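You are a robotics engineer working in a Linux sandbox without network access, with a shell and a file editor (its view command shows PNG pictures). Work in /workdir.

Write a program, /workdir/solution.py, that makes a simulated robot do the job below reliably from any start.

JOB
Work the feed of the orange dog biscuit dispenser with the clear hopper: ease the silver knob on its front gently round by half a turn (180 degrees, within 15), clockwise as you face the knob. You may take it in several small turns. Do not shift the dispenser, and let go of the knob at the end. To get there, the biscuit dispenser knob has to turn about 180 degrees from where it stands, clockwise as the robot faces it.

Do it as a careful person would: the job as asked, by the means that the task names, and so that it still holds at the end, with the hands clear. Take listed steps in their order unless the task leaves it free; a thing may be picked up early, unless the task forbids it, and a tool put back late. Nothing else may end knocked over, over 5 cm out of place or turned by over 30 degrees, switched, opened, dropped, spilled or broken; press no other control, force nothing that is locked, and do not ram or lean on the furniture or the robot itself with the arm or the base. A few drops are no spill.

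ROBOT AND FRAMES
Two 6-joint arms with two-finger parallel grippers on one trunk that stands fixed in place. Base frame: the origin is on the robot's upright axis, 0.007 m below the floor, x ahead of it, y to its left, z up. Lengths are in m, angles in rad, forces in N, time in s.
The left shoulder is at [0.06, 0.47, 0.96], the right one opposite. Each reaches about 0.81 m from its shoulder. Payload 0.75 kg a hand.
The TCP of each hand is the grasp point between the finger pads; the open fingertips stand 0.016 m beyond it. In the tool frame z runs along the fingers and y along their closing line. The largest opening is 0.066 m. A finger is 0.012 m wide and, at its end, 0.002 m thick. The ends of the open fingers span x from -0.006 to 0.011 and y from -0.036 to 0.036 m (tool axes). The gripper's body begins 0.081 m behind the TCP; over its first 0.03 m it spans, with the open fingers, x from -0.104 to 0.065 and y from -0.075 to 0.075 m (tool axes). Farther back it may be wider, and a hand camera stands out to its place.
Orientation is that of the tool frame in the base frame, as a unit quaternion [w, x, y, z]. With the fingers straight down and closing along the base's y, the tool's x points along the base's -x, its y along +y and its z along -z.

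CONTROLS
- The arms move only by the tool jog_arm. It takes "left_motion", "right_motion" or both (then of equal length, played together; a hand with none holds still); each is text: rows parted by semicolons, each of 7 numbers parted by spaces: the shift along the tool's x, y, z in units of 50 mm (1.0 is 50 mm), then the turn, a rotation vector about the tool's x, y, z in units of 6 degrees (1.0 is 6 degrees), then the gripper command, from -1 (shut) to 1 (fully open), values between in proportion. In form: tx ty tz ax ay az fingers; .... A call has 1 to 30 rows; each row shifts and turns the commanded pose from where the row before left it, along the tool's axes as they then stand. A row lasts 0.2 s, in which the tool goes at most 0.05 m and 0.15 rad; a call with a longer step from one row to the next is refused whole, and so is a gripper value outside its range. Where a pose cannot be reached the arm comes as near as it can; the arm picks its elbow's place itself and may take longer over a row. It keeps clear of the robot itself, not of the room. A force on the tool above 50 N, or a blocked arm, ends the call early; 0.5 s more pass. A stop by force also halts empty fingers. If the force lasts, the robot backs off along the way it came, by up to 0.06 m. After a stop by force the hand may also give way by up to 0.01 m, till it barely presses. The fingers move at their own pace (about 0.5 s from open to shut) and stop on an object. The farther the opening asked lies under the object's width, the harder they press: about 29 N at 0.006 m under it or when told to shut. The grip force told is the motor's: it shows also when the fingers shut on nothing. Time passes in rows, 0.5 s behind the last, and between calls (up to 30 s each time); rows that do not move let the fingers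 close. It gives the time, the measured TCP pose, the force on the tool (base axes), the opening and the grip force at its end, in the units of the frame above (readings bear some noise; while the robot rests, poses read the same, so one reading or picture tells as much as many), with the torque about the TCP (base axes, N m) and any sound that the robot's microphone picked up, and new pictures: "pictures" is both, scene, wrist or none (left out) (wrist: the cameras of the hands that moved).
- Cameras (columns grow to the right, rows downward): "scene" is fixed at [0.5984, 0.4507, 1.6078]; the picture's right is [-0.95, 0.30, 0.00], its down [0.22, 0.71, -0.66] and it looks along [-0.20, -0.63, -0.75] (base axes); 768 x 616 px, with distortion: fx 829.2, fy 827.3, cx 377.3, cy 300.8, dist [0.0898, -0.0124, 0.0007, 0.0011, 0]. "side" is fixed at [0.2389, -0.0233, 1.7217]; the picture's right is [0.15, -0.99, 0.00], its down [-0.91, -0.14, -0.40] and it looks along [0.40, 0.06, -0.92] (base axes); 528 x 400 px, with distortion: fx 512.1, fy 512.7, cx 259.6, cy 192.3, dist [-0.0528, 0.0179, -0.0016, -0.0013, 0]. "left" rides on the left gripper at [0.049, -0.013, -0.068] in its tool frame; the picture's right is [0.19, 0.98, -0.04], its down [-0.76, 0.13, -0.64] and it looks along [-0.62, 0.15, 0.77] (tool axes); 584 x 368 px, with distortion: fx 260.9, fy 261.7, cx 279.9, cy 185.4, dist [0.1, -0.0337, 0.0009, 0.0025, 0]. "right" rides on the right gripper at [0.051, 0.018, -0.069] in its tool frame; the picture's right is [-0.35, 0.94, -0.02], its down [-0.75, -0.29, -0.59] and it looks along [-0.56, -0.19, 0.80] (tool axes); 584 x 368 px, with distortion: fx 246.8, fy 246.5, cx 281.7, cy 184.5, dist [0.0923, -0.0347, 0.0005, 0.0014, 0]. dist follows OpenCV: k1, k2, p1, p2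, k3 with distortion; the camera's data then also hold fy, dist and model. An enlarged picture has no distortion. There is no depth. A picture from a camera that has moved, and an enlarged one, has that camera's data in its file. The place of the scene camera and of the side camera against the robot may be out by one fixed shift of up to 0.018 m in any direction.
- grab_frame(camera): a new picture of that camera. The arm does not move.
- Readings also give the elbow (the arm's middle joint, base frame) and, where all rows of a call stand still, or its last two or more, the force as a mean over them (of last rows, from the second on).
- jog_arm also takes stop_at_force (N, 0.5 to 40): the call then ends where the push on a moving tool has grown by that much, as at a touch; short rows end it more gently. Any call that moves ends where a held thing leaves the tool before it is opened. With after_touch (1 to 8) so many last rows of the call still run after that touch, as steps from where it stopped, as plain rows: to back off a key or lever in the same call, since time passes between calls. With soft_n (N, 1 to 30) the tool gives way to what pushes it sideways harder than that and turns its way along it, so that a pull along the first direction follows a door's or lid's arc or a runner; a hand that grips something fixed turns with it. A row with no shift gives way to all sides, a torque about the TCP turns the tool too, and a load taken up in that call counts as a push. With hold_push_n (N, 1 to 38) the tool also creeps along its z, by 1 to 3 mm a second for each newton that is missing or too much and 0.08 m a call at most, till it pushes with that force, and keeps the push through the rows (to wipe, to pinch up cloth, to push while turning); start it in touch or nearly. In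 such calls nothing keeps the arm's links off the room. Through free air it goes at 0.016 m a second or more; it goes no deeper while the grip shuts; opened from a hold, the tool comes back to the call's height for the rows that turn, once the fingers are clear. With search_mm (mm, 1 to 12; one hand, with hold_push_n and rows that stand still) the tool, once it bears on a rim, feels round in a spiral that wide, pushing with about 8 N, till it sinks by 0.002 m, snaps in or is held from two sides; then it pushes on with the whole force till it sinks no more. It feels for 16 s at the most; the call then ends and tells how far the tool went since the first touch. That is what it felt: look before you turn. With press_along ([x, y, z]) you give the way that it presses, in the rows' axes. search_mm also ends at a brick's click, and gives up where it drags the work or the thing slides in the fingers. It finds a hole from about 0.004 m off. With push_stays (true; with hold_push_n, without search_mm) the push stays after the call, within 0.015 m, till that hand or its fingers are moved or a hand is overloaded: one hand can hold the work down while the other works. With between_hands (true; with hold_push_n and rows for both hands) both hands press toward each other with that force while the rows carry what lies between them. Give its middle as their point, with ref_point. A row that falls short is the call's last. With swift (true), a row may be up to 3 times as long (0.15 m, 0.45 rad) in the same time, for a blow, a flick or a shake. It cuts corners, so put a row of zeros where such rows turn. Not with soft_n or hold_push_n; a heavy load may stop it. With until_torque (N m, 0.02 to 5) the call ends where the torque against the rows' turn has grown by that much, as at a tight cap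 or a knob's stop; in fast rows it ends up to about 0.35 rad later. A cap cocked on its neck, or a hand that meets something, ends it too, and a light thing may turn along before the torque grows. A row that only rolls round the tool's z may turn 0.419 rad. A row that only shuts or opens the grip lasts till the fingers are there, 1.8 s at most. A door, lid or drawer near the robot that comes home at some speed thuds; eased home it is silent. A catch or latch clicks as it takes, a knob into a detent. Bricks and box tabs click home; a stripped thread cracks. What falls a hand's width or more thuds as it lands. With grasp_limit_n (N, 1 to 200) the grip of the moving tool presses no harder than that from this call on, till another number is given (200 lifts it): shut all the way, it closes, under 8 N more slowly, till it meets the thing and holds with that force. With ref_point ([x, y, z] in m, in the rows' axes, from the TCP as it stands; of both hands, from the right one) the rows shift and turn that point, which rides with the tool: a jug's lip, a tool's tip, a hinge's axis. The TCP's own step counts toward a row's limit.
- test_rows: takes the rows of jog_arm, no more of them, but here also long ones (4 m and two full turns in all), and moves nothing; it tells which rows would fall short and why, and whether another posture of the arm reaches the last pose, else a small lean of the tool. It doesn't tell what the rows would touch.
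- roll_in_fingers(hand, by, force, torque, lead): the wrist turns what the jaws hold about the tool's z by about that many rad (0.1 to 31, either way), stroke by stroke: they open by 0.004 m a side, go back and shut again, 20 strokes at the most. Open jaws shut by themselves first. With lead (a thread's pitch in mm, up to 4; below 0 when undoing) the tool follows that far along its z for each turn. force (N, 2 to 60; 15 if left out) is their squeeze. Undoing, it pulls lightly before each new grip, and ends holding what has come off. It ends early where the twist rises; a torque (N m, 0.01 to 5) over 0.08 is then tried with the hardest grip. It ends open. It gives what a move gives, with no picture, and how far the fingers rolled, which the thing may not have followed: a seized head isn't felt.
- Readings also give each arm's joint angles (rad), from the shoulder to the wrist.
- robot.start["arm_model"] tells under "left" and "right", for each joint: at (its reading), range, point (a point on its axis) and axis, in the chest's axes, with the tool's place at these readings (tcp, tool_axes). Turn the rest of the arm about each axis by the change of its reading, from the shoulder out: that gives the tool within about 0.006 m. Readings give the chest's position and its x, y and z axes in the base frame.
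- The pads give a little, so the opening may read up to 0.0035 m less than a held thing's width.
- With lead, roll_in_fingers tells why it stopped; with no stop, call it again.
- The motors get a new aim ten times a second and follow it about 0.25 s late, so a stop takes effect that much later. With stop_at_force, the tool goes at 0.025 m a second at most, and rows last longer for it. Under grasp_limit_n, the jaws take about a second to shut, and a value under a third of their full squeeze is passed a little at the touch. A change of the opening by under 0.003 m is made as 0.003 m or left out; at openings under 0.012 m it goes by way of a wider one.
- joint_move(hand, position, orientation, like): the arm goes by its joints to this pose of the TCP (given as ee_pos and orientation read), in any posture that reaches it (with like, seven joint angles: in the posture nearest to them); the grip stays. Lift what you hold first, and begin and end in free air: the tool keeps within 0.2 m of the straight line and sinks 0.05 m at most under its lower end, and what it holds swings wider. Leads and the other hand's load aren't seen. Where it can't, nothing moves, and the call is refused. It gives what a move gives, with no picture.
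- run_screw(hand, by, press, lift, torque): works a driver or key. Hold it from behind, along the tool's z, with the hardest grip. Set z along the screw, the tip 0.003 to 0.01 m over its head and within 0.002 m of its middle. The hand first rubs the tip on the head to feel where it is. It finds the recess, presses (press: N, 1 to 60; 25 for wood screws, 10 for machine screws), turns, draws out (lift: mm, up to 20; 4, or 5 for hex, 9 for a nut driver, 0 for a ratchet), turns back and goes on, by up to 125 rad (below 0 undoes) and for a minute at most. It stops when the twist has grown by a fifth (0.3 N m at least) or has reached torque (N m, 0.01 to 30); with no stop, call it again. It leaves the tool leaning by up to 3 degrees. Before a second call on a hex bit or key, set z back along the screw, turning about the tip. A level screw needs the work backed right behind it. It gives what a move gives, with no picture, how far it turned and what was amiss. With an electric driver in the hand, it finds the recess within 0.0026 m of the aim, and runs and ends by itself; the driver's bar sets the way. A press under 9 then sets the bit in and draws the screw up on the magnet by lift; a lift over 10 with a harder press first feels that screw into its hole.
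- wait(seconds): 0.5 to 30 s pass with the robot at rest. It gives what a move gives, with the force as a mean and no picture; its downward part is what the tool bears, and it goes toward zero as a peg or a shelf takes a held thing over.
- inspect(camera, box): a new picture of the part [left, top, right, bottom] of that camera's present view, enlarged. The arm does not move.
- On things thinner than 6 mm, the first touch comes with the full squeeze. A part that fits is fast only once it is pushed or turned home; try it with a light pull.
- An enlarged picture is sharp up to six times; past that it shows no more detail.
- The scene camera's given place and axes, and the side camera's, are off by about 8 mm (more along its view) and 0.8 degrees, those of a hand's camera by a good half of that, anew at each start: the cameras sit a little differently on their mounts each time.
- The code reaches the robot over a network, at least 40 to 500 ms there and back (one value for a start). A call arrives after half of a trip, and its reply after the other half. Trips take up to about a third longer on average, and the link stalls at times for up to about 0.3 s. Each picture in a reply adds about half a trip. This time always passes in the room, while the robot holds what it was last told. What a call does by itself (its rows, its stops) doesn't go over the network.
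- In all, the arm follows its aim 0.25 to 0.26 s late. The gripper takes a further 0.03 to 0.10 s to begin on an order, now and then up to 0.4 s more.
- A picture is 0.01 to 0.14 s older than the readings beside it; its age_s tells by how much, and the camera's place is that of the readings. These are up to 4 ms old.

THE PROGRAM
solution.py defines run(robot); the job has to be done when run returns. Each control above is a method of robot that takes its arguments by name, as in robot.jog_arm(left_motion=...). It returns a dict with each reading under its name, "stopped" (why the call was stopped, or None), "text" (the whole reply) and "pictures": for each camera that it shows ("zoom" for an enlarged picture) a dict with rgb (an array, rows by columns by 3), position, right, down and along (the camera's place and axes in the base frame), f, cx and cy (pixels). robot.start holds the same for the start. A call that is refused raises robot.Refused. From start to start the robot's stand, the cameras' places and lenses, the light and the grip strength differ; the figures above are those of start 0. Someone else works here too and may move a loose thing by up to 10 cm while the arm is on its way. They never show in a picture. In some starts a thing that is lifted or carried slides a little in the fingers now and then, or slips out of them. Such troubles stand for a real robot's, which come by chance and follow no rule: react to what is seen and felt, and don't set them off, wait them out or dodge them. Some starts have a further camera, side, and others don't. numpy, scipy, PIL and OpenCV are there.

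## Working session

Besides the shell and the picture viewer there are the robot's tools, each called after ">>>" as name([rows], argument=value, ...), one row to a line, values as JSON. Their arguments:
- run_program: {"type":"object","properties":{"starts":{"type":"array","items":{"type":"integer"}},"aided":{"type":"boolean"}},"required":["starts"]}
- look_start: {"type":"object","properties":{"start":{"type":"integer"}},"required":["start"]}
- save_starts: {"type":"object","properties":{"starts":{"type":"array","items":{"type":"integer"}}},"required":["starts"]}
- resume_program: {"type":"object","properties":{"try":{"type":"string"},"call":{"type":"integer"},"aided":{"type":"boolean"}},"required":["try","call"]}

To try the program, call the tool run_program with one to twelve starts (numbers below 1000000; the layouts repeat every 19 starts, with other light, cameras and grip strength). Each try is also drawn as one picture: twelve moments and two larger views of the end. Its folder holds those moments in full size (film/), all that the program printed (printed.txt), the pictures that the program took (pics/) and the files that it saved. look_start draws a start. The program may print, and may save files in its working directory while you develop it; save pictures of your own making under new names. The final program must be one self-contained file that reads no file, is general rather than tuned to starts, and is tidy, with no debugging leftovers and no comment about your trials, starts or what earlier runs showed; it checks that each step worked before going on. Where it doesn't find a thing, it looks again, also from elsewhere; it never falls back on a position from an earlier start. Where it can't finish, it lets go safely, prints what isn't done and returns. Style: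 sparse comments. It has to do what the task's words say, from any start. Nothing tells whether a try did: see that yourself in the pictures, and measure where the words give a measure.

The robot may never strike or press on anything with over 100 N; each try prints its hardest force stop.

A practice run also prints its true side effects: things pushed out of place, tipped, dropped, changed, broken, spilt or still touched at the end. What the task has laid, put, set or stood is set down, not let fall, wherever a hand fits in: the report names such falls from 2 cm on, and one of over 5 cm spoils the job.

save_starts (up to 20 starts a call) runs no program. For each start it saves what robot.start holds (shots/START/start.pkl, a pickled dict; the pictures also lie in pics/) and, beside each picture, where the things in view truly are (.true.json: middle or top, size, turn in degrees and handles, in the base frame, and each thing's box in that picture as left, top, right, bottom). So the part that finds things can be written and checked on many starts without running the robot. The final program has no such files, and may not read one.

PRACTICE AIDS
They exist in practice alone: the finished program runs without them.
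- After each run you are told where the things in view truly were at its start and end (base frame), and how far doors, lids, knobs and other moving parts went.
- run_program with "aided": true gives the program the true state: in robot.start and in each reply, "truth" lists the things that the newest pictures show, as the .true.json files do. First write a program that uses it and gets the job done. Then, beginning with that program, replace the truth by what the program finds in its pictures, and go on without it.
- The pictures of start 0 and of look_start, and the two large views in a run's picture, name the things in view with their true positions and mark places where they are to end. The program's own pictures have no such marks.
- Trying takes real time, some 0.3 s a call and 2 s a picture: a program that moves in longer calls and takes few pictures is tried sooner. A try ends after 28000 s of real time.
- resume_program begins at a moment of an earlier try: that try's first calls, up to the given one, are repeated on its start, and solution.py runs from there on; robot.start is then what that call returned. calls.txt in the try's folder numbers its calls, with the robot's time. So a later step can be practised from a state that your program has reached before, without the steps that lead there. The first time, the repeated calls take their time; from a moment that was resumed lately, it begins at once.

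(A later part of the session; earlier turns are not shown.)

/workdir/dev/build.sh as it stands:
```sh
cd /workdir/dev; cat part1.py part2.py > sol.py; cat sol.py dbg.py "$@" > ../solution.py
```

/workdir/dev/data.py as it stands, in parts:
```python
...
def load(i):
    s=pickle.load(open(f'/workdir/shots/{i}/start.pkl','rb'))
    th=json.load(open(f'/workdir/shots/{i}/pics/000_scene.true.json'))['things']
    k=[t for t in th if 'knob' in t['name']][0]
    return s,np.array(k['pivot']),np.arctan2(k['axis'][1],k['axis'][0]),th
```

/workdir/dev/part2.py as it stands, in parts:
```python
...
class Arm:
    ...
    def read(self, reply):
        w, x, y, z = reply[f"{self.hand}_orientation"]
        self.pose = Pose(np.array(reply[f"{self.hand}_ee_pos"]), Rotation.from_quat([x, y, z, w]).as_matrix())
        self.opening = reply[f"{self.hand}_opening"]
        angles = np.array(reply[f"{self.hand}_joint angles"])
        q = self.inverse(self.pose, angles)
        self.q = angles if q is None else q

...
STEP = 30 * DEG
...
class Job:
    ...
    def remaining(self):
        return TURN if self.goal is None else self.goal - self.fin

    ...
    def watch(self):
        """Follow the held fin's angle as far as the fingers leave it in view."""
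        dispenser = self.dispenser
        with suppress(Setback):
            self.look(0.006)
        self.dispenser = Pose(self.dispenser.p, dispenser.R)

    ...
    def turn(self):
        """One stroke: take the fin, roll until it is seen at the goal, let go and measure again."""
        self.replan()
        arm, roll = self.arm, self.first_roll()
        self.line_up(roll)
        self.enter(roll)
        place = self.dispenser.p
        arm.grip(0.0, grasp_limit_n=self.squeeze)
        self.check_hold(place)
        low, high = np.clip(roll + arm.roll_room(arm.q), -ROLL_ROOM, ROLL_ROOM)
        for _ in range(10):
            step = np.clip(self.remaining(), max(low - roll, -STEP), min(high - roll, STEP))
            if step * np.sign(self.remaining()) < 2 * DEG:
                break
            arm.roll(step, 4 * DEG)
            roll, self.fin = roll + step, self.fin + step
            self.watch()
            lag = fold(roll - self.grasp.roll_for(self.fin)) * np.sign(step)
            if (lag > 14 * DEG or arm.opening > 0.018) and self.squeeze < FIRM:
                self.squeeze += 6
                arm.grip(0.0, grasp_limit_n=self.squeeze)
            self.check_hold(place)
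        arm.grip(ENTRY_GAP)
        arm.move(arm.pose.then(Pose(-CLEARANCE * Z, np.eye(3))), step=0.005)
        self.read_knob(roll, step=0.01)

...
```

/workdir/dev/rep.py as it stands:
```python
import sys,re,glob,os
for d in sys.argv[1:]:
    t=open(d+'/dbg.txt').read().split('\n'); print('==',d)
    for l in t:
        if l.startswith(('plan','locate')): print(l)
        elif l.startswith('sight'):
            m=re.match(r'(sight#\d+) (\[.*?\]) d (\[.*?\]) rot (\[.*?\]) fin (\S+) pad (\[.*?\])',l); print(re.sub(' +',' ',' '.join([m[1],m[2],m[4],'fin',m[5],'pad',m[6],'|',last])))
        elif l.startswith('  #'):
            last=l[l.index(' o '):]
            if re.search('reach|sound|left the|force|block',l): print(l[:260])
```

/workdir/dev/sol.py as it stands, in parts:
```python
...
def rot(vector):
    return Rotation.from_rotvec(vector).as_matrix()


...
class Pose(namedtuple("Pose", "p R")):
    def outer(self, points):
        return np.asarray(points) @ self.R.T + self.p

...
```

>>> run_program(starts=[2,3,4,11,12], aided=true)

```text
start 2: the program ran to its end; ended at 174 s after 97 calls; force stops 0; side effects: none; picture: runs/015_start2/film.png
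truly, at the start (base frame, m): biscuit dispenser knob middle [0.637, -0.082, 0.971], turned to -0.0 degrees (shut 0.0, open 360.0); sown seed pot middle [0.456, -0.36, 0.906], turned 63.0 degrees; sown seed pot middle [0.55, -0.272, 0.906], turned 72.0 degrees; sown seed pot middle [0.541, -0.421, 0.906], turned 55.0 degrees; biscuit dispenser middle [0.658, -0.081, 1.034], turned -87.0 degrees; bottle capper bell middle [0.723, 0.135, 1.134], slid to 0.0 (shut 0.0, open 0.02)
truly, at the end (base frame, m): biscuit dispenser knob middle [0.637, -0.08, 0.971], turned to 277.3 degrees (shut 0.0, open 360.0); biscuit dispenser middle [0.658, -0.079, 1.034], turned -88.0 degrees; sown seed pot middle [0.55, -0.272, 0.906], turned 72.0 degrees; bottle capper bell middle [0.723, 0.135, 1.134], slid to 0.0 (shut 0.0, open 0.02); sown seed pot middle [0.456, -0.36, 0.906], turned 63.0 degrees; bottle capper lever middle [0.675, 0.137, 1.365], turned to -0.0 degrees (shut 0.0, open 50.0); heated propagator switch middle [0.645, -0.392, 0.905], turned to -12.0 degrees (shut -12.0, open 12.0); sown seed pot middle [0.541, -0.421, 0.906], turned 55.0 degrees; heated propagator lid middle [0.78, -0.399, 0.993], turned to -0.0 degrees (shut 0.0, open 62.0)
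truly, parts that move: biscuit dispenser knob turns from 0 (shut) to 360 (open) degrees: -0 at the start, -0 to 281.6 on the way, 277.3 at the end; bottle capper bell slides from 0 (shut) to 20 (open) mm: 0 at the start, 0 to 0 on the way, 0 at the end; heated propagator switch turns from -12 (shut) to 12 (open) degrees: -12 at the start, -12 to -12 on the way, -12 at the end; heated propagator lid turns from 0 (shut) to 62 (open) degrees: -0 at the start, -0 to -0 on the way, -0 at the end; bottle capper lever turns from 0 (shut) to 50 (open) degrees: -0 at the start, -0 to -0 on the way, -0 at the end
pre-turn 95
pre-turned 98.0
Done: the knob is turned 180 degrees clockwise and released.

start 3: the program ran to its end; ended at 121 s after 81 calls; force stops 0; side effects: none; picture: runs/015_start3/film.png
truly, at the start (base frame, m): biscuit dispenser knob middle [0.648, -0.059, 0.977], turned to -0.0 degrees (shut 0.0, open 360.0); sown seed pot middle [0.486, -0.346, 0.912], turned 52.0 degrees; sown seed pot middle [0.553, -0.22, 0.912], turned 98.0 degrees; sown seed pot middle [0.543, -0.486, 0.912], turned 62.0 degrees; bottle capper bell middle [0.702, 0.169, 1.139], slid to 0.0 (shut 0.0, open 0.02); heated propagator switch middle [0.664, -0.362, 0.911], turned to -12.0 degrees (shut -12.0, open 12.0); biscuit dispenser middle [0.669, -0.056, 1.039], turned -83.0 degrees
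truly, at the end (base frame, m): biscuit dispenser knob middle [0.648, -0.058, 0.977], turned to 228.0 degrees (shut 0.0, open 360.0); biscuit dispenser middle [0.669, -0.056, 1.039], turned -83.0 degrees; sown seed pot middle [0.553, -0.22, 0.912], turned 98.0 degrees; bottle capper bell middle [0.702, 0.169, 1.139], slid to 0.0 (shut 0.0, open 0.02); sown seed pot middle [0.486, -0.346, 0.912], turned 52.0 degrees; bottle capper lever middle [0.654, 0.168, 1.371], turned to -0.0 degrees (shut 0.0, open 50.0); heated propagator switch middle [0.664, -0.362, 0.911], turned to -12.0 degrees (shut -12.0, open 12.0); heated propagator lid middle [0.798, -0.359, 0.999], turned to -0.0 degrees (shut 0.0, open 62.0)
truly, parts that move: biscuit dispenser knob turns from 0 (shut) to 360 (open) degrees: -0 at the start, -0 to 228 on the way, 228 at the end; bottle capper bell slides from 0 (shut) to 20 (open) mm: 0 at the start, 0 to 0 on the way, 0 at the end; heated propagator switch turns from -12 (shut) to 12 (open) degrees: -12 at the start, -12 to -12 on the way, -12 at the end; heated propagator lid turns from 0 (shut) to 62 (open) degrees: -0 at the start, -0 to -0 on the way, -0 at the end; bottle capper lever turns from 0 (shut) to 50 (open) degrees: -0 at the start, -0 to -0 on the way, -0 at the end
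pre-turn 50
pre-turned 49.50000000000001
Done: the knob is turned 179 degrees clockwise and released.

start 4: the program ran to its end; ended at 138 s after 89 calls; force stops 0; side effects: none; picture: runs/015_start4/film.png
truly, at the start (base frame, m): biscuit dispenser knob middle [0.637, 0.061, 0.967], turned to 0.0 degrees (shut 0.0, open 360.0); sown seed pot middle [0.512, -0.076, 0.902], turned 107.0 degrees; sown seed pot middle [0.47, -0.255, 0.902], turned 133.0 degrees; bottle capper bell middle [0.689, 0.276, 1.13], slid to 0.0 (shut 0.0, open 0.02); cider bottle middle [0.648, 0.404, 0.967], turned -50.0 degrees; sown seed pot middle [0.475, -0.38, 0.902], turned 94.0 degrees; bottle capper lever middle [0.641, 0.274, 1.361], turned to -0.0 degrees (shut 0.0, open 50.0); biscuit dispenser middle [0.657, 0.056, 1.03], turned -105.0 degrees; cider bottle middle [0.655, 0.497, 0.967], turned -76.0 degrees
truly, at the end (base frame, m): biscuit dispenser knob middle [0.64, 0.061, 0.967], turned to 313.7 degrees (shut 0.0, open 360.0); biscuit dispenser middle [0.66, 0.055, 1.03], turned -106.0 degrees; bottle capper bell middle [0.689, 0.276, 1.13], slid to 0.0 (shut 0.0, open 0.02); sown seed pot middle [0.512, -0.076, 0.902], turned 107.0 degrees; bottle capper lever middle [0.641, 0.274, 1.361], turned to -0.0 degrees (shut 0.0, open 50.0); sown seed pot middle [0.47, -0.255, 0.902], turned 133.0 degrees; sown seed pot middle [0.475, -0.38, 0.902], turned 94.0 degrees; cider bottle middle [0.648, 0.404, 0.967], turned -50.0 degrees; cider bottle middle [0.766, 0.418, 0.967], turned -38.0 degrees; heated propagator switch middle [0.659, -0.256, 0.901], turned to -12.0 degrees (shut -12.0, open 12.0)
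truly, parts that move: biscuit dispenser knob turns from 0 (shut) to 360 (open) degrees: 0 at the start, 0 to 313.7 on the way, 313.7 at the end; bottle capper bell slides from 0 (shut) to 20 (open) mm: 0 at the start, 0 to 0 on the way, 0 at the end; bottle capper lever turns from 0 (shut) to 50 (open) degrees: -0 at the start, -0 to -0 on the way, -0 at the end; heated propagator switch turns from -12 (shut) to 12 (open) degrees: -12 at the start, -12 to -12 on the way, -12 at the end; heated propagator lid turns from 0 (shut) to 62 (open) degrees: -0 at the start, -0 to -0 on the way, -0 at the end
pre-turn 135
pre-turned 134.0
Done: the knob is turned 179 degrees clockwise and released.

start 11: the program ran to its end; ended at 144 s after 87 calls; force stops 0; side effects: none; picture: runs/015_start11/film.png
truly, at the start (base frame, m): biscuit dispenser knob middle [0.685, -0.056, 0.967], turned to -0.0 degrees (shut 0.0, open 360.0); sown seed pot middle [0.488, -0.354, 0.902], turned 49.0 degrees; sown seed pot middle [0.544, -0.254, 0.902], turned 29.0 degrees; sown seed pot middle [0.499, -0.471, 0.902], turned 112.0 degrees
truly, at the end (base frame, m): biscuit dispenser knob middle [0.685, -0.056, 0.967], turned to 313.2 degrees (shut 0.0, open 360.0); biscuit dispenser middle [0.706, -0.055, 1.03], turned -88.0 degrees; sown seed pot middle [0.544, -0.254, 0.902], turned 29.0 degrees; bottle capper bell middle [0.759, 0.171, 1.13], slid to 0.0 (shut 0.0, open 0.02); sown seed pot middle [0.488, -0.354, 0.902], turned 49.0 degrees; heated propagator switch middle [0.667, -0.353, 0.901], turned to -12.0 degrees (shut -12.0, open 12.0); heated propagator lid middle [0.801, -0.364, 0.989], turned to -0.0 degrees (shut 0.0, open 62.0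); heated propagator middle [0.787, -0.363, 0.877], turned -95.0 degrees; sown seed pot middle [0.499, -0.471, 0.902], turned 112.0 degrees
truly, parts that move: biscuit dispenser knob turns from 0 (shut) to 360 (open) degrees: -0 at the start, -0 to 313.2 on the way, 313.2 at the end; heated propagator switch turns from -12 (shut) to 12 (open) degrees: -12 at the start, -12 to -12 on the way, -12 at the end; heated propagator lid turns from 0 (shut) to 62 (open) degrees: -0 at the start, -0 to -0 on the way, -0 at the end; bottle capper bell slides from 0 (shut) to 20 (open) mm: 0 at the start, 0 to 0 on the way, 0 at the end
pre-turn 135
pre-turned 133.5
Done: the knob is turned 180 degrees clockwise and released.

start 12: the program ran to its end; ended at 190 s after 145 calls; force stops 0; side effects: none; picture: runs/015_start12/film.png
truly, at the start (base frame, m): biscuit dispenser knob middle [0.646, -0.018, 0.976], turned to -0.0 degrees (shut 0.0, open 360.0); sown seed pot middle [0.561, -0.248, 0.911], turned 89.0 degrees; sown seed pot middle [0.533, -0.353, 0.911], turned 95.0 degrees; sown seed pot middle [0.623, -0.405, 0.911], turned 118.0 degrees; heated propagator switch middle [0.7, -0.31, 0.909], turned to -12.0 degrees (shut -12.0, open 12.0)
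truly, at the end (base frame, m): biscuit dispenser knob middle [0.646, -0.017, 0.976], turned to 273.2 degrees (shut 0.0, open 360.0); biscuit dispenser middle [0.666, -0.013, 1.038], turned -78.0 degrees; sown seed pot middle [0.561, -0.248, 0.911], turned 89.0 degrees; bottle capper bell middle [0.707, 0.222, 1.138], slid to 0.0 (shut 0.0, open 0.02); sown seed pot middle [0.533, -0.353, 0.911], turned 95.0 degrees; bottle capper lever middle [0.659, 0.218, 1.369], turned to -0.0 degrees (shut 0.0, open 50.0); heated propagator switch middle [0.7, -0.31, 0.909], turned to -12.0 degrees (shut -12.0, open 12.0); heated propagator lid middle [0.834, -0.299, 0.997], turned to -0.0 degrees (shut 0.0, open 62.0); sown seed pot middle [0.623, -0.405, 0.911], turned 118.0 degrees
truly, parts that move: biscuit dispenser knob turns from 0 (shut) to 360 (open) degrees: -0 at the start, -0 to 281.6 on the way, 273.2 at the end; heated propagator switch turns from -12 (shut) to 12 (open) degrees: -12 at the start, -12 to -12 on the way, -12 at the end; heated propagator lid turns from 0 (shut) to 62 (open) degrees: -0 at the start, -0 to -0 on the way, -0 at the end; bottle capper bell slides from 0 (shut) to 20 (open) mm: 0 at the start, 0 to 0 on the way, 0 at the end; bottle capper lever turns from 0 (shut) to 50 (open) degrees: -0 at the start, -0 to -0 on the way, -0 at the end
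pre-turn 95
pre-turned 93.99999999999999
Done: the knob is turned 180 degrees clockwise and released.
```

```bash
cd /workdir/dev && python3 rep.py ../runs/015_start12 | cut -c1-170 | tail -62
```

```text
sight#15 [650.8 -30. 974.4] [-1.6 0. 10.8] fin 1.5 pad [-17.6 -2.1 -3.7] | o 0.036 0.0 (-0.0, [0.653, -0.017, 0.976])
sight#17 [651. -30. 974.6] [-1.7 -0. 10.9] fin 1.5 pad [-17.4 -1.5 -1.4] | o 0.036 0.1 (-0.0, [0.653, -0.017, 0.976])
sight#19 [651. -30.1 974.8] [-1.8 -0.1 11. ] fin 1.5 pad [-17.1 -0.3 -1.1] | o 0.036 0.1 (-0.0, [0.653, -0.017, 0.976])
sight#22 [651.3 -29.8 974.6] [-2.1 -0.3 10.9] fin 36.5 pad [-17.2 0.5 0.9] | o 0.0123 9.7 (31.0, [0.653, -0.017, 0.976])
sight#24 [651.3 -29.8 974.8] [-2.2 0.1 10.6] fin 62.0 pad [-17.3 0.1 0.4] | o 0.0112 12.0 (61.2, [0.653, -0.017, 0.976])
sight#26 [651.2 -30.4 974.3] [-2.1 0.4 10.6] fin 86.5 pad [-16.9 0.5 1. ] | o 0.0098 18.5 (91.2, [0.653, -0.017, 0.976])
sight#28 [651.2 -30.1 974.2] [-2.1 0.2 10.6] fin -78.5 pad [-17. 0.2 1. ] | o 0.0101 18.9 (99.7, [0.653, -0.017, 0.976])
sight#30 [651. -30.2 974.2] [-2.1 0.4 10.6] fin 89.5 pad [-16.8 0.2 1. ] | o 0.0098 18.5 (94.4, [0.653, -0.017, 0.976])
sight#32 [651.1 -30. 974.3] [-2.1 0.2 10.6] fin -80.0 pad [-16.8 0.1 1. ] | o 0.0101 19.4 (98.3, [0.653, -0.017, 0.976])
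sight#34 [651.3 -30.1 974.2] [-2.1 0.3 10.5] fin 86.5 pad [-16.9 0.2 1. ] | o 0.0098 18.1 (95.6, [0.653, -0.017, 0.976])
sight#36 [651.2 -30.2 974.3] [-2.1 0.2 10.5] fin -75.5 pad [-16.7 0.3 1.1] | o 0.0101 19.4 (102.3, [0.653, -0.017, 0.976])
sight#38 [651.1 -30. 974.2] [-2.1 0.3 10.6] fin 84.5 pad [-16.8 0.2 1.1] | o 0.0098 18.3 (93.6, [0.653, -0.017, 0.976])
sight#40 [651.1 -30.1 974.5] [-2.2 0.2 10.5] fin -75.0 pad [-16.6 0.2 0.9] | o 0.0101 10.3 (102.9, [0.653, -0.017, 0.976])
sight#44 [651.9 -32.4 974.6] [-2.2 0. 10.3] fin -76.5 pad [-75.6 0.8 12.4] | o 0.0364 0.1 (102.9, [0.653, -0.017, 0.976])
plan right 0 14 [0.82, 0.84, 0.0, 1.04, 1.58, -0.62, -1.43] [-88.3 112. ]
sight#46 [651.5 -31.5 974.5] [-2.1 0.2 10.2] fin -77.0 pad [-46.6 0.3 7.8] | o 0.0364 0.1 (102.9, [0.653, -0.017, 0.976])
sight#49 [651.2 -29.9 973.9] [-2.1 0.4 10.3] fin -77.5 pad [-17.9 -1.6 -1.2] | o 0.0364 0.0 (102.9, [0.653, -0.017, 0.976])
sight#51 [651.2 -29.9 973.9] [-2.1 0.4 10.3] fin -77.5 pad [-17.8 -0.8 -1.3] | o 0.0364 0.0 (102.9, [0.653, -0.017, 0.976])
sight#53 [651.1 -29.7 974.3] [-2.1 0.4 10.3] fin -77.5 pad [-17.4 0.4 -0.4] | o 0.0364 0.1 (102.9, [0.653, -0.017, 0.976])
sight#56 [651.3 -29.9 974.1] [-2. 0.5 10.4] fin -81.0 pad [-17.3 0.5 0.3] | o 0.0101 15.1 (97.0, [0.653, -0.016, 0.976])
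sight#58 [651.4 -29.8 974.1] [-2.1 0.5 10.4] fin 87.0 pad [-17.4 0.4 0.3] | o 0.0098 14.3 (93.2, [0.653, -0.016, 0.976])
sight#60 [651.1 -29.9 974.1] [-2.1 0.4 10.4] fin -78.0 pad [-17.1 0.3 0.3] | o 0.0101 15.3 (99.6, [0.653, -0.016, 0.976])
sight#62 [651. -29.7 973.9] [-2. 0.5 10.4] fin 87.5 pad [-17.1 0.2 0.4] | o 0.0101 14.5 (93.8, [0.653, -0.016, 0.976])
sight#64 [651. -29.9 974. ] [-2.1 0.4 10.4] fin -77.5 pad [-17. 0.4 0.3] | o 0.0101 15.7 (100.4, [0.653, -0.016, 0.976])
sight#66 [651.3 -29.8 974.1] [-2. 0.6 10.4] fin 85.5 pad [-17.3 0.4 0.3] | o 0.0101 14.6 (95.0, [0.653, -0.016, 0.976])
sight#68 [651. -29.8 974.2] [-2.1 0.4 10.4] fin -75.5 pad [-17. 0.3 0.2] | o 0.0101 15.9 (102.5, [0.653, -0.016, 0.976])
sight#70 [651.2 -29.7 973.9] [-2. 0.5 10.4] fin -90.0 pad [-17.3 0.3 0.5] | o 0.0101 14.3 (94.9, [0.653, -0.016, 0.976])
sight#72 [651. -29.7 974.2] [-2. 0.4 10.3] fin -79.5 pad [-17.1 0.1 0.1] | o 0.0101 15.4 (98.1, [0.653, -0.016, 0.976])
sight#74 [650.9 -29.9 974.1] [-2.1 0.5 10.4] fin 84.5 pad [-17. 0.5 0.2] | o 0.0101 14.8 (93.6, [0.653, -0.016, 0.976])
sight#78 [652.1 -32.6 974. ] [-2.1 0. 10.1] fin -86.0 pad [-76.3 2.1 17.9] | o 0.036 0.2 (93.6, [0.653, -0.016, 0.976])
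locate (array([660.5, -14. , 978.3]), np.float64(13.3))
plan right 0 12 [0.81, 0.89, 0.0, 0.95, 1.54, -0.56, -1.4] [-90.5 112. ]
sight#83 [643.2 -30.3 964.7] [-1.7 1.4 12.4] fin -86.5 pad [-144.8 -63.6 108.2] | o 0.0661 0.1 (93.6, [0.653, -0.016, 0.976])
sight#85 [651.6 -33.7 971.8] [-2.3 0.6 11. ] fin -86.5 pad [-127.3 2.1 36.3] | o 0.0661 0.0 (93.6, [0.653, -0.016, 0.976])
plan right 0 14 [0.81, 0.83, 0.0, 1.06, 1.57, -0.6, -1.43] [-88.4 112. ]
sight#87 [651.6 -31.8 973.8] [-2.4 -0.1 10.4] fin -86.0 pad [-72.9 -2.7 16.5] | o 0.036 0.0 (93.6, [0.653, -0.016, 0.976])
plan right 0 14 [0.82, 0.84, 0.0, 1.04, 1.57, -0.62, -1.43] [-88.7 112. ]
sight#89 [651.4 -31.1 974.2] [-2.2 0. 10.2] fin -86.5 pad [-47.3 -0.6 5.1] | o 0.036 0.0 (93.6, [0.653, -0.016, 0.976])
sight#92 [650.9 -29.7 973.8] [-2.1 0.2 10.4] fin -86.5 pad [-16.8 -0.6 -3.1] | o 0.036 0.1 (93.6, [0.653, -0.016, 0.976])
sight#94 [650.6 -29.7 973.9] [-2.1 0.2 10.3] fin -87.0 pad [-16.6 -0.6 -2.6] | o 0.036 0.1 (93.6, [0.653, -0.016, 0.976])
sight#96 [650.8 -29.7 974.1] [-2.1 0.1 10.3] fin -86.5 pad [-16.2 -0.2 0.4] | o 0.036 0.1 (93.6, [0.653, -0.016, 0.976])
sight#99 [651. -29.4 974.3] [-2.1 0.2 10. ] fin -54.5 pad [-16.1 -0.8 1.5] | o 0.0112 13.6 (124.0, [0.653, -0.016, 0.976])
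sight#101 [650.2 -28.8 974.3] [-2.3 0.4 10. ] fin -26.5 pad [-15.5 -1.5 1.1] | o 0.0119 12.6 (154.0, [0.653, -0.016, 0.976])
sight#103 [651. -28.3 974.5] [-1.9 0.6 9.3] fin 3.5 pad [-16.4 -1.9 0.2] | o 0.0123 9.7 (184.1, [0.653, -0.015, 0.976])
sight#105 [651. -28.1 974.3] [-2. 0.8 9.4] fin 21.0 pad [-16.5 -1.8 -0.1] | o 0.0123 9.5 (201.6, [0.653, -0.015, 0.976])
sight#109 [651.2 -30.3 974.1] [-2.5 0.4 9.6] fin 21.5 pad [-74.9 1.4 16.3] | o 0.0364 0.0 (201.6, [0.653, -0.015, 0.976])
plan right 0 14 [0.82, 0.85, 0.0, 1.01, 1.61, -0.64, -1.47] [-86.2 112. ]
sight#112 [651.2 -30.4 974. ] [-2.3 0.4 10.5] fin 21.5 pad [-74.7 1.5 18.6] | o 0.0364 0.1 (201.6, [0.653, -0.015, 0.976])
sight#114 [651.3 -29.5 974.5] [-2.2 0.2 10.4] fin 21.0 pad [-46. -0.2 6.1] | o 0.0364 0.1 (201.6, [0.653, -0.015, 0.976])
sight#117 [651.1 -28.4 974.2] [-2.1 0.3 10.6] fin 22.0 pad [-17.6 -1.6 -2.3] | o 0.0364 0.1 (201.6, [0.653, -0.015, 0.976])
sight#119 [650.9 -28.4 974.2] [-2.2 0.2 10.7] fin 22.0 pad [-17.2 -0.7 -0.5] | o 0.0364 0.1 (201.6, [0.653, -0.015, 0.976])
sight#122 [650.5 -28.6 974.1] [-2.2 0.2 10.4] fin 50.5 pad [-16.4 -0.2 0.2] | o 0.0115 11.4 (229.8, [0.653, -0.015, 0.976])
sight#124 [650.6 -28.7 974. ] [-2.3 0.5 10.5] fin 77.0 pad [-16.6 0.2 -0.2] | o 0.0101 15.2 (260.7, [0.653, -0.015, 0.976])
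sight#126 [650.5 -28.7 973.9] [-2.2 0.4 10.4] fin -81.0 pad [-16.6 0.3 0.1] | o 0.0101 14.8 (277.6, [0.653, -0.015, 0.976])
sight#128 [650.4 -28.5 974. ] [-2.3 0.4 10.4] fin 85.5 pad [-16.4 0.2 -0.1] | o 0.0098 14.5 (273.3, [0.653, -0.015, 0.976])
sight#130 [650.4 -28.6 974. ] [-2.3 0.3 10.4] fin -78.0 pad [-16.4 0.3 -0.1] | o 0.0101 15.1 (280.1, [0.653, -0.015, 0.976])
sight#132 [650.5 -28.6 973.9] [-2.3 0.4 10.4] fin 88.0 pad [-16.5 0.3 -0. ] | o 0.0098 14.4 (273.9, [0.653, -0.015, 0.976])
sight#134 [650.7 -28.5 974.2] [-2.2 0.3 10.4] fin -79.5 pad [-16.6 0.3 -0.2] | o 0.0101 14.7 (278.8, [0.653, -0.015, 0.976])
sight#136 [650.8 -28.8 973.8] [-2.3 0.4 10.4] fin 85.0 pad [-16.8 0.4 0.1] | o 0.0098 14.0 (273.2, [0.653, -0.015, 0.976])
sight#138 [650.4 -28.6 974. ] [-2.3 0.2 10.4] fin -76.5 pad [-16.6 0.3 -0. ] | o 0.0101 15.3 (281.6, [0.653, -0.015, 0.976])
sight#140 [650.5 -28.6 973.9] [-2.3 0.4 10.4] fin 87.0 pad [-16.6 0.3 -0.1] | o 0.0098 13.7 (273.2, [0.653, -0.015, 0.976])
sight#144 [651.4 -31.1 974.1] [-2.3 -0. 10.2] fin -86.0 pad [-75.3 0.7 17.6] | o 0.036 0.0 (273.2, [0.653, -0.015, 0.976])
```

```bash
cd /workdir/dev && python3 rep.py ../runs/015_start4 | cut -c1-170 | tail -42
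```

```text
locate (array([637.1,  56.3, 973.9]), np.float64(-14.7))
plan left 0 14 [0.78, 0.7, 0.0, 1.3, 1.3, -0.52, -1.12] [-112.   106.2]
sight#6 [647.3 53.2 963.5] [ -1.4 0.3 -16. ] fin 0.0 pad [-169. -61.1 113.5] | o 0.0661 0.1 (0.0, [0.644, 0.059, 0.967])
sight#8 [647. 60.3 962. ] [ -0.9 0.5 -15. ] fin 0.0 pad [-117.3 -3.6 45.8] | o 0.0661 0.0 (0.0, [0.644, 0.059, 0.967])
plan left 0 14 [0.75, 0.73, 0.0, 1.29, 1.26, -0.5, -1.08] [-112.   108.8]
sight#10 [648.3 64.1 960.5] [ -0.5 1.3 -15. ] fin -0.5 pad [-75. -4.7 18.5] | o 0.036 0.1 (0.0, [0.644, 0.059, 0.967])
plan left 0 14 [0.75, 0.72, 0.0, 1.29, 1.28, -0.48, -1.1] [-112.   107.3]
sight#12 [648.8 64.5 961.1] [ -0.5 1.6 -15.2] fin -0.5 pad [-47. -1.4 5.6] | o 0.036 0.0 (0.0, [0.644, 0.059, 0.967])
sight#15 [649.3 64.1 962.4] [ -0.8 1.7 -15.1] fin 0.5 pad [-17.4 1.2 -3.7] | o 0.036 0.1 (0.0, [0.644, 0.059, 0.967])
sight#17 [649.4 64.1 962.2] [ -0.9 1.8 -15. ] fin 0.5 pad [-17.3 0.9 -2. ] | o 0.036 0.1 (0.0, [0.644, 0.059, 0.967])
sight#19 [649.3 64.1 962.3] [ -0.9 1.8 -15. ] fin 0.5 pad [-16.9 0.6 -0.7] | o 0.036 0.0 (0.0, [0.644, 0.059, 0.967])
sight#22 [649.3 63.9 962.2] [ -0.6 1.6 -15. ] fin 24.5 pad [-16.9 0.2 0.6] | o 0.0124 10.6 (25.8, [0.644, 0.059, 0.967])
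sight#24 [649.5 64.2 962.1] [ -0.7 1.4 -15.1] fin 50.5 pad [-16.9 -0.4 0.8] | o 0.0124 10.5 (51.7, [0.644, 0.059, 0.967])
sight#26 [649.3 64. 962.1] [ -0.7 1.6 -15.1] fin 76.5 pad [-16.8 -0.4 0.6] | o 0.0122 10.1 (78.8, [0.644, 0.059, 0.967])
sight#28 [649.4 64. 962.1] [ -0.8 1.6 -14.9] fin -76.5 pad [-17. -0.4 0.4] | o 0.0131 13.3 (106.9, [0.644, 0.059, 0.967])
sight#31 [649.9 64.2 962.2] [ -0.8 1.4 -15.2] fin -36.5 pad [-17.2 -0.4 0.4] | o 0.0131 16.5 (142.1, [0.644, 0.059, 0.967])
sight#33 [649.9 64. 962.1] [ -0.8 1.5 -15.1] fin -36.0 pad [-17.2 -0.2 0.8] | o 0.0119 16.8 (142.2, [0.644, 0.059, 0.967])
sight#35 [649.7 64. 962.2] [ -0.8 1.4 -15. ] fin -45.0 pad [-16.9 -0.1 0.9] | o 0.0115 15.5 (134.3, [0.644, 0.059, 0.967])
sight#39 [649.1 63. 960.2] [ -0.8 2. -15.4] fin -46.0 pad [-74.3 1.4 17. ] | o 0.0356 0.0 (134.2, [0.644, 0.059, 0.967])
locate (array([643.9,  54.7, 981.8]), np.float64(-14.8))
plan left 0 14 [0.77, 0.71, 0.0, 1.26, 1.35, -0.51, -1.19] [-112.   102.3]
sight#44 [649.3 50.7 965.6] [ -0.9 -0.3 -16.3] fin -47.0 pad [-162.9 -57.8 121.3] | o 0.0655 0.0 (134.2, [0.644, 0.059, 0.967])
sight#47 [647.7 59.6 961. ] [ -1.2 1.3 -16. ] fin -45.0 pad [-118.1 -7.5 46. ] | o 0.0655 0.0 (134.2, [0.644, 0.059, 0.967])
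plan left 0 14 [0.75, 0.73, 0.0, 1.29, 1.26, -0.47, -1.08] [-112.   108.8]
sight#49 [649. 63.3 960. ] [ -0.8 1.9 -15.7] fin -46.0 pad [-76. -5.5 17.2] | o 0.0356 0.0 (134.2, [0.644, 0.059, 0.967])
plan left 0 14 [0.74, 0.72, 0.0, 1.29, 1.29, -0.46, -1.11] [-112.  107.]
sight#51 [649.3 63.8 961.1] [ -0.7 1.9 -15.6] fin -45.5 pad [-46.3 0.3 8.4] | o 0.0356 0.1 (134.2, [0.644, 0.059, 0.967])
sight#54 [649.4 64.1 962.5] [ -0.8 1.7 -15.7] fin -46.5 pad [-16.9 -0.6 -2.5] | o 0.0356 0.1 (134.2, [0.644, 0.059, 0.967])
sight#56 [649.6 64. 962.5] [ -0.8 1.7 -15.6] fin -46.0 pad [-17.1 0.6 -0.6] | o 0.0356 0.0 (134.2, [0.644, 0.059, 0.967])
sight#59 [650.6 64.3 962.6] [ -0.7 1.7 -15.9] fin -16.0 pad [-17.2 0.6 0.1] | o 0.0122 18.4 (163.2, [0.646, 0.059, 0.967])
sight#61 [649.6 65.1 963. ] [ -0.9 0.9 -15.1] fin 12.5 pad [-15.9 0.3 0.3] | o 0.0124 18.8 (193.1, [0.646, 0.059, 0.967])
sight#63 [650.4 64.6 962.7] [ -1. 1.5 -15.6] fin 14.5 pad [-16.7 0.5 0.7] | o 0.0124 18.9 (195.5, [0.646, 0.058, 0.967])
sight#67 [649.8 64.2 960.7] [ -0.7 2. -15.8] fin 15.5 pad [-74.4 1.3 17.5] | o 0.0364 0.1 (195.6, [0.646, 0.058, 0.967])
plan left 0 14 [0.74, 0.72, 0.0, 1.29, 1.3, -0.46, -1.12] [-112.   106.5]
sight#70 [649.7 63.3 961.2] [ -0.7 1.7 -16.1] fin 15.5 pad [-74.2 3.4 12.1] | o 0.0364 0.0 (195.6, [0.646, 0.058, 0.967])
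sight#72 [650.4 63.6 961.4] [ -0.7 1.7 -15.9] fin 14.5 pad [-45.9 -1.1 10. ] | o 0.0364 0.1 (195.6, [0.646, 0.058, 0.967])
sight#75 [651.2 63.4 962.3] [ -0.8 1.6 -15.7] fin 16.0 pad [-15.9 -0. 0.5] | o 0.0364 0.0 (195.6, [0.646, 0.058, 0.967])
sight#78 [651.2 63.6 962.8] [ -0.9 1.5 -16. ] fin 41.0 pad [-15.9 -0.6 0.1] | o 0.0119 15.3 (222.1, [0.646, 0.058, 0.967])
sight#80 [651.1 63.5 962.7] [ -1. 1.5 -15.9] fin 70.5 pad [-15.8 -0.2 -0.2] | o 0.0106 15.3 (252.9, [0.646, 0.058, 0.967])
sight#82 [651.2 63.6 962.5] [ -0.9 1.6 -15.9] fin -81.5 pad [-15.9 0.4 -0.2] | o 0.0104 17.8 (282.6, [0.646, 0.059, 0.967])
sight#84 [651.6 63.7 962.5] [ -1. 1.5 -16.1] fin -45.5 pad [-15.8 0.8 0.1] | o 0.0115 18.8 (313.7, [0.647, 0.059, 0.967])
sight#88 [652.1 63.2 960.7] [ -1. 1.7 -16.4] fin -46.5 pad [-75. 0.1 20.8] | o 0.0356 0.1 (313.7, [0.647, 0.059, 0.967])
```

```bash
cd /workdir/dev && python3 - <<'E'
s=open('part2.py').read()
def rep(a,b):
    global s
    assert s.count(a)==1,(a,s.count(a))
    s=s.replace(a,b)
rep('''        for _ in range(10):
            step = np.clip(self.remaining(), max(low - roll, -STEP), min(high - roll, STEP))
''','''        gain = 0.8
        for _ in range(12):
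            step = np.clip(gain * self.remaining(), max(low - roll, -STEP), min(high - roll, STEP))
''')
rep('''            self.watch()
            lag =''','''            self.watch()
            if step * self.remaining() < 0:
                gain /= 2
            lag =''')
open('part2.py','w').write(s)
E
cat > x_mov.py <<'E'

_find,_rk,_lu=Job.find,Job.read_knob,Job.line_up
def _mode(s): return int(abs(s.arms[0].home[0])*1e5)%4
def _find2(s,u):
    first=not getattr(s,'once',0); s.once=1; m=_mode(s)
    if first: print('mode',m)
    _find(s,u or (first and m==0))
    if first and m==1: s.dispenser=Pose(s.dispenser.outer([-0.04,0.08,0]),s.dispenser.R)
    if first and m==2: s.dispenser=Pose(s.dispenser.outer([-0.02,-0.04,0]),s.dispenser.R@rot(Z*0.2))
def _rk2(s,*a,**k):
    if _mode(s)==3 and not getattr(s,'twice',0):
        s.twice=1; s.dispenser=Pose(s.dispenser.outer([-0.01,0.035,0]),s.dispenser.R)
    _rk(s,*a,**k)
Job.find,Job.read_knob=_find2,_rk2
E
sh build.sh x_mov.py; python3 - <<'E'
import pickle
for i in range(20,40):
    d=pickle.load(open(f'/workdir/shots/{i}/start.pkl','rb')); print(i,i%19,int(abs(d['arm_model']['left']['at'][0])*1e5)%4,'side' in d['pictures'],end=' | ')
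E
```

```text
20 1 1 True | 21 2 0 True | 22 3 1 True | 23 4 3 True | 24 5 3 True | 25 6 3 True | 26 7 3 True | 27 8 3 True | 28 9 2 True | 29 10 2 True | 30 11 2 True | 31 12 0 True | 32 13 3 True | 33 14 0 True | 34 15 0 True | 35 16 0 True | 36 17 1 True | 37 18 3 True | 38 0 3 True | 39 1 3 True | 
```

>>> run_program(starts=[20,21,24,28,29,33,36,37], aided=true)

```text
start 20: the program ran to its end; ended at 68 s after 41 calls; force stops 0; side effects: none; picture: runs/016_start20/film.png
truly, at the start (base frame, m): biscuit dispenser knob middle [0.722, -0.021, 0.976], turned to -0.0 degrees (shut 0.0, open 360.0); sown seed pot middle [0.546, -0.298, 0.911], turned 80.0 degrees; sown seed pot middle [0.643, -0.225, 0.911], turned 106.0 degrees
truly, at the end (base frame, m): biscuit dispenser knob middle [0.722, -0.023, 0.976], turned to 179.2 degrees (shut 0.0, open 360.0); biscuit dispenser middle [0.742, -0.017, 1.038], turned -73.0 degrees; sown seed pot middle [0.643, -0.225, 0.911], turned 106.0 degrees; sown seed pot middle [0.546, -0.298, 0.911], turned 80.0 degrees; heated propagator switch middle [0.742, -0.323, 0.91], turned to -12.0 degrees (shut -12.0, open 12.0); bottle capper bell middle [0.791, 0.207, 1.138], slid to 0.0 (shut 0.0, open 0.02); heated propagator lid middle [0.876, -0.323, 0.998], turned to -0.0 degrees (shut 0.0, open 62.0); sown seed pot middle [0.643, -0.415, 0.911], turned 71.0 degrees; bottle capper lever middle [0.743, 0.207, 1.37], turned to -0.0 degrees (shut 0.0, open 50.0); heated propagator middle [0.862, -0.323, 0.886], turned -90.0 degrees
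truly, parts that move: biscuit dispenser knob turns from 0 (shut) to 360 (open) degrees: -0 at the start, -0 to 181.7 on the way, 179.2 at the end; heated propagator switch turns from -12 (shut) to 12 (open) degrees: -12 at the start, -12 to -12 on the way, -12 at the end; heated propagator lid turns from 0 (shut) to 62 (open) degrees: -0 at the start, -0 to -0 on the way, -0 at the end; bottle capper bell slides from 0 (shut) to 20 (open) mm: 0 at the start, 0 to 0 on the way, 0 at the end; bottle capper lever turns from 0 (shut) to 50 (open) degrees: -0 at the start, -0 to -0 on the way, -0 at the end
mode 1
Done: the knob is turned 180 degrees clockwise and released.

start 21: the program ran to its end; ended at 59 s after 38 calls; force stops 0; side effects: none; picture: runs/016_start21/film.png
truly, at the start (base frame, m): biscuit dispenser knob middle [0.637, -0.082, 0.971], turned to -0.0 degrees (shut 0.0, open 360.0); sown seed pot middle [0.456, -0.36, 0.906], turned 63.0 degrees; sown seed pot middle [0.55, -0.272, 0.906], turned 72.0 degrees; sown seed pot middle [0.541, -0.421, 0.906], turned 55.0 degrees; heated propagator switch middle [0.645, -0.392, 0.905], turned to -12.0 degrees (shut -12.0, open 12.0); biscuit dispenser middle [0.658, -0.081, 1.034], turned -87.0 degrees
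truly, at the end (base frame, m): biscuit dispenser knob middle [0.637, -0.082, 0.971], turned to 178.9 degrees (shut 0.0, open 360.0); biscuit dispenser middle [0.658, -0.081, 1.034], turned -87.0 degrees; sown seed pot middle [0.55, -0.272, 0.906], turned 72.0 degrees; bottle capper bell middle [0.723, 0.135, 1.134], slid to 0.0 (shut 0.0, open 0.02); sown seed pot middle [0.456, -0.36, 0.906], turned 63.0 degrees; bottle capper lever middle [0.675, 0.137, 1.365], turned to -0.0 degrees (shut 0.0, open 50.0); heated propagator switch middle [0.645, -0.392, 0.905], turned to -12.0 degrees (shut -12.0, open 12.0); sown seed pot middle [0.541, -0.421, 0.906], turned 55.0 degrees; heated propagator lid middle [0.78, -0.399, 0.993], turned to -0.0 degrees (shut 0.0, open 62.0)
truly, parts that move: biscuit dispenser knob turns from 0 (shut) to 360 (open) degrees: -0 at the start, -0 to 178.9 on the way, 178.9 at the end; heated propagator switch turns from -12 (shut) to 12 (open) degrees: -12 at the start, -12 to -12 on the way, -12 at the end; bottle capper lever turns from 0 (shut) to 50 (open) degrees: -0 at the start, -0 to -0 on the way, -0 at the end; bottle capper bell slides from 0 (shut) to 20 (open) mm: 0 at the start, 0 to 0 on the way, 0 at the end; heated propagator lid turns from 0 (shut) to 62 (open) degrees: -0 at the start, -0 to -0 on the way, -0 at the end
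mode 0
Done: the knob is turned 179 degrees clockwise and released.

start 24: the program ran to its end; ended at 75 s after 47 calls; force stops 0; side effects: none; picture: runs/016_start24/film.png
truly, at the start (base frame, m): biscuit dispenser knob middle [0.494, 0.016, 0.967], turned to -0.0 degrees (shut 0.0, open 360.0); cider bottle middle [0.489, 0.416, 0.967], turned -105.0 degrees; bottle capper bell middle [0.537, 0.266, 1.13], slid to 0.0 (shut 0.0, open 0.02); sown seed pot middle [0.344, -0.12, 0.902], turned 80.0 degrees; cider bottle middle [0.495, 0.511, 0.967], turned -64.0 degrees; sown seed pot middle [0.462, -0.238, 0.902], turned 118.0 degrees; cider bottle middle [0.666, 0.394, 0.967], turned -95.0 degrees; heated propagator switch middle [0.551, -0.266, 0.901], turned to -12.0 degrees (shut -12.0, open 12.0); cider bottle middle [0.606, 0.569, 0.967], turned -25.0 degrees; biscuit dispenser middle [0.514, 0.023, 1.03], turned -73.0 degrees; bottle capper lever middle [0.489, 0.26, 1.361], turned to -0.0 degrees (shut 0.0, open 50.0); sown seed pot middle [0.442, -0.426, 0.902], turned 152.0 degrees; heated propagator lid middle [0.684, -0.25, 0.989], turned to -0.0 degrees (shut 0.0, open 62.0); heated propagator middle [0.67, -0.251, 0.877], turned -83.0 degrees; paper log press plate middle [0.508, 0.777, 1.022], slid to 0.0 (shut 0.0, open 0.1)
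truly, at the end (base frame, m): biscuit dispenser knob middle [0.494, 0.017, 0.967], turned to 178.8 degrees (shut 0.0, open 360.0); biscuit dispenser middle [0.514, 0.023, 1.03], turned -74.0 degrees; sown seed pot middle [0.344, -0.12, 0.902], turned 80.0 degrees; bottle capper bell middle [0.537, 0.266, 1.13], slid to 0.0 (shut 0.0, open 0.02); sown seed pot middle [0.462, -0.238, 0.902], turned 118.0 degrees; bottle capper lever middle [0.489, 0.26, 1.361], turned to -0.0 degrees (shut 0.0, open 50.0); cider bottle middle [0.489, 0.416, 0.967], turned -105.0 degrees; heated propagator switch middle [0.551, -0.266, 0.901], turned to -12.0 degrees (shut -12.0, open 12.0); cider bottle middle [0.495, 0.511, 0.967], turned -64.0 degrees; heated propagator lid middle [0.684, -0.25, 0.989], turned to -0.0 degrees (shut 0.0, open 62.0)
truly, parts that move: biscuit dispenser knob turns from 0 (shut) to 360 (open) degrees: -0 at the start, -0 to 178.8 on the way, 178.8 at the end; bottle capper bell slides from 0 (shut) to 20 (open) mm: 0 at the start, 0 to 0 on the way, 0 at the end; heated propagator switch turns from -12 (shut) to 12 (open) degrees: -12 at the start, -12 to -12 on the way, -12 at the end; bottle capper lever turns from 0 (shut) to 50 (open) degrees: -0 at the start, -0 to -0 on the way, -0 at the end; heated propagator lid turns from 0 (shut) to 62 (open) degrees: -0 at the start, -0 to -0 on the way, -0 at the end; paper log press plate slides from 0 (shut) to 100 (open) mm: 0 at the start, 0 to 0 on the way, 0 at the end
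mode 3
Starting over: the hand camera does not show the knob where it was expected.
Done: the knob is turned 178 degrees clockwise and released.

start 28: the program ran to its end; ended at 64 s after 39 calls; force stops 0; side effects: none; picture: runs/016_start28/film.png
truly, at the start (base frame, m): biscuit dispenser knob middle [0.71, -0.044, 0.973], turned to -0.0 degrees (shut 0.0, open 360.0); sown seed pot middle [0.537, -0.288, 0.908], turned 99.0 degrees; sown seed pot middle [0.621, -0.364, 0.908], turned 110.0 degrees; sown seed pot middle [0.571, -0.46, 0.908], turned 75.0 degrees
truly, at the end (base frame, m): biscuit dispenser knob middle [0.71, -0.044, 0.973], turned to 182.2 degrees (shut 0.0, open 360.0); biscuit dispenser middle [0.731, -0.046, 1.036], turned -96.0 degrees; sown seed pot middle [0.537, -0.288, 0.908], turned 99.0 degrees; bottle capper lever middle [0.718, 0.174, 1.367], turned to -0.0 degrees (shut 0.0, open 50.0); sown seed pot middle [0.621, -0.364, 0.908], turned 110.0 degrees; heated propagator switch middle [0.732, -0.356, 0.907], turned to -12.0 degrees (shut -12.0, open 12.0); heated propagator lid middle [0.867, -0.352, 0.995], turned to -0.0 degrees (shut 0.0, open 62.0)
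truly, parts that move: biscuit dispenser knob turns from 0 (shut) to 360 (open) degrees: -0 at the start, -0 to 182.2 on the way, 182.2 at the end; heated propagator switch turns from -12 (shut) to 12 (open) degrees: -12 at the start, -12 to -12 on the way, -12 at the end; heated propagator lid turns from 0 (shut) to 62 (open) degrees: -0 at the start, -0 to -0 on the way, -0 at the end; bottle capper bell slides from 0 (shut) to 20 (open) mm: 0 at the start, 0 to 0 on the way, 0 at the end; bottle capper lever turns from 0 (shut) to 50 (open) degrees: -0 at the start, -0 to -0 on the way, -0 at the end
mode 2
Done: the knob is turned 182 degrees clockwise and released.

start 29: the program ran to its end; ended at 58 s after 37 calls; force stops 0; side effects: none; picture: runs/016_start29/film.png
truly, at the start (base frame, m): biscuit dispenser knob middle [0.645, 0.001, 0.982], turned to -0.0 degrees (shut 0.0, open 360.0); sown seed pot middle [0.479, -0.293, 0.917], turned 76.0 degrees; sown seed pot middle [0.579, -0.176, 0.917], turned 66.0 degrees; bottle capper bell middle [0.682, 0.233, 1.145], slid to 0.0 (shut 0.0, open 0.02)
truly, at the end (base frame, m): biscuit dispenser knob middle [0.645, 0.001, 0.982], turned to 178.7 degrees (shut 0.0, open 360.0); biscuit dispenser middle [0.666, 0.0, 1.045], turned -92.0 degrees; sown seed pot middle [0.579, -0.176, 0.917], turned 66.0 degrees; bottle capper bell middle [0.682, 0.233, 1.145], slid to 0.0 (shut 0.0, open 0.02); sown seed pot middle [0.479, -0.293, 0.917], turned 76.0 degrees; bottle capper lever middle [0.634, 0.229, 1.376], turned to -0.0 degrees (shut 0.0, open 50.0); heated propagator switch middle [0.679, -0.299, 0.916], turned to -12.0 degrees (shut -12.0, open 12.0); heated propagator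 lid middle [0.813, -0.287, 1.004], turned to -0.0 degrees (shut 0.0, open 62.0)
truly, parts that move: biscuit dispenser knob turns from 0 (shut) to 360 (open) degrees: -0 at the start, -0 to 178.7 on the way, 178.7 at the end; bottle capper bell slides from 0 (shut) to 20 (open) mm: 0 at the start, 0 to 0 on the way, 0 at the end; heated propagator switch turns from -12 (shut) to 12 (open) degrees: -12 at the start, -12 to -12 on the way, -12 at the end; heated propagator lid turns from 0 (shut) to 62 (open) degrees: -0 at the start, -0 to -0 on the way, -0 at the end; bottle capper lever turns from 0 (shut) to 50 (open) degrees: -0 at the start, -0 to -0 on the way, -0 at the end
mode 2
Done: the knob is turned 180 degrees clockwise and released.

start 33: the program ran to its end; ended at 67 s after 38 calls; force stops 0; side effects: none; picture: runs/016_start33/film.png
truly, at the start (base frame, m): biscuit dispenser knob middle [0.727, 0.075, 0.972], turned to 0.0 degrees (shut 0.0, open 360.0); sown seed pot middle [0.566, -0.123, 0.907], turned 120.0 degrees; sown seed pot middle [0.653, -0.207, 0.907], turned 118.0 degrees
truly, at the end (base frame, m): biscuit dispenser knob middle [0.729, 0.075, 0.972], turned to 179.1 degrees (shut 0.0, open 360.0); biscuit dispenser middle [0.75, 0.074, 1.034], turned -93.0 degrees; bottle capper bell middle [0.774, 0.291, 1.134], slid to 0.0 (shut 0.0, open 0.02); bottle capper lever middle [0.726, 0.288, 1.365], turned to -0.0 degrees (shut 0.0, open 50.0); sown seed pot middle [0.566, -0.123, 0.907], turned 120.0 degrees; cider bottle middle [0.775, 0.411, 0.972], turned -105.0 degrees; sown seed pot middle [0.653, -0.207, 0.907], turned 118.0 degrees
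truly, parts that move: biscuit dispenser knob turns from 0 (shut) to 360 (open) degrees: 0 at the start, -3.2 to 179.1 on the way, 179.1 at the end; bottle capper bell slides from 0 (shut) to 20 (open) mm: 0 at the start, 0 to 0 on the way, 0 at the end; heated propagator switch turns from -12 (shut) to 12 (open) degrees: -12 at the start, -12 to -12 on the way, -12 at the end; bottle capper lever turns from 0 (shut) to 50 (open) degrees: -0 at the start, -0 to -0 on the way, -0 at the end; heated propagator lid turns from 0 (shut) to 62 (open) degrees: -0 at the start, -0 to -0 on the way, -0 at the end
mode 0
Done: the knob is turned 178 degrees clockwise and released.

start 36: the program ran to its end; ended at 80 s after 43 calls; force stops 0; side effects: none; picture: runs/016_start36/film.png
truly, at the start (base frame, m): biscuit dispenser knob middle [0.667, -0.099, 0.968], turned to -0.0 degrees (shut 0.0, open 360.0); sown seed pot middle [0.496, -0.213, 0.903], turned 110.0 degrees; sown seed pot middle [0.53, -0.364, 0.903], turned 121.0 degrees; sown seed pot middle [0.443, -0.498, 0.903], turned 68.0 degrees; biscuit dispenser middle [0.687, -0.104, 1.031], turned -105.0 degrees
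truly, at the end (base frame, m): biscuit dispenser knob middle [0.667, -0.099, 0.968], turned to 179.5 degrees (shut 0.0, open 360.0); biscuit dispenser middle [0.687, -0.105, 1.031], turned -104.0 degrees; sown seed pot middle [0.496, -0.213, 0.903], turned 110.0 degrees; bottle capper bell middle [0.754, 0.109, 1.131], slid to 0.0 (shut 0.0, open 0.02); bottle capper lever middle [0.706, 0.114, 1.362], turned to -0.0 degrees (shut 0.0, open 50.0); sown seed pot middle [0.53, -0.364, 0.903], turned 121.0 degrees; heated propagator switch middle [0.643, -0.412, 0.902], turned to -12.0 degrees (shut -12.0, open 12.0); cider bottle middle [0.77, 0.258, 0.968], turned -105.0 degrees
truly, parts that move: biscuit dispenser knob turns from 0 (shut) to 360 (open) degrees: -0 at the start, -0 to 179.5 on the way, 179.5 at the end; bottle capper bell slides from 0 (shut) to 20 (open) mm: 0 at the start, 0 to 0 on the way, 0 at the end; bottle capper lever turns from 0 (shut) to 50 (open) degrees: -0 at the start, -0 to -0 on the way, -0 at the end; heated propagator switch turns from -12 (shut) to 12 (open) degrees: -12 at the start, -12 to -12 on the way, -12 at the end; heated propagator lid turns from 0 (shut) to 62 (open) degrees: -0 at the start, -0 to -0 on the way, -0 at the end
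mode 1
Starting over: the knob is out of reach.
Done: the knob is turned 180 degrees clockwise and released.

start 37: the program ran to its end; ended at 65 s after 44 calls; force stops 0; side effects: none; picture: runs/016_start37/film.png
truly, at the start (base frame, m): biscuit dispenser knob middle [0.72, 0.045, 0.973], turned to -0.0 degrees (shut 0.0, open 360.0); sown seed pot middle [0.553, -0.237, 0.908], turned 40.0 degrees; sown seed pot middle [0.604, -0.095, 0.908], turned 104.0 degrees
truly, at the end (base frame, m): biscuit dispenser knob middle [0.722, 0.046, 0.973], turned to 184.9 degrees (shut 0.0, open 360.0); biscuit dispenser middle [0.743, 0.043, 1.036], turned -99.0 degrees; bottle capper bell middle [0.78, 0.261, 1.136], slid to 0.0 (shut 0.0, open 0.02); sown seed pot middle [0.604, -0.095, 0.908], turned 104.0 degrees; sown seed pot middle [0.553, -0.237, 0.908], turned 40.0 degrees
truly, parts that move: biscuit dispenser knob turns from 0 (shut) to 360 (open) degrees: -0 at the start, -0 to 184.9 on the way, 184.9 at the end; bottle capper bell slides from 0 (shut) to 20 (open) mm: 0 at the start, 0 to 0 on the way, 0 at the end; heated propagator switch turns from -12 (shut) to 12 (open) degrees: -12 at the start, -12 to -12 on the way, -12 at the end; bottle capper lever turns from 0 (shut) to 50 (open) degrees: -0 at the start, -0 to -0 on the way, -0 at the end; heated propagator lid turns from 0 (shut) to 62 (open) degrees: -0 at the start, -0 to -0 on the way, -0 at the end
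mode 3
Done: the knob is turned 185 degrees clockwise and released.
```

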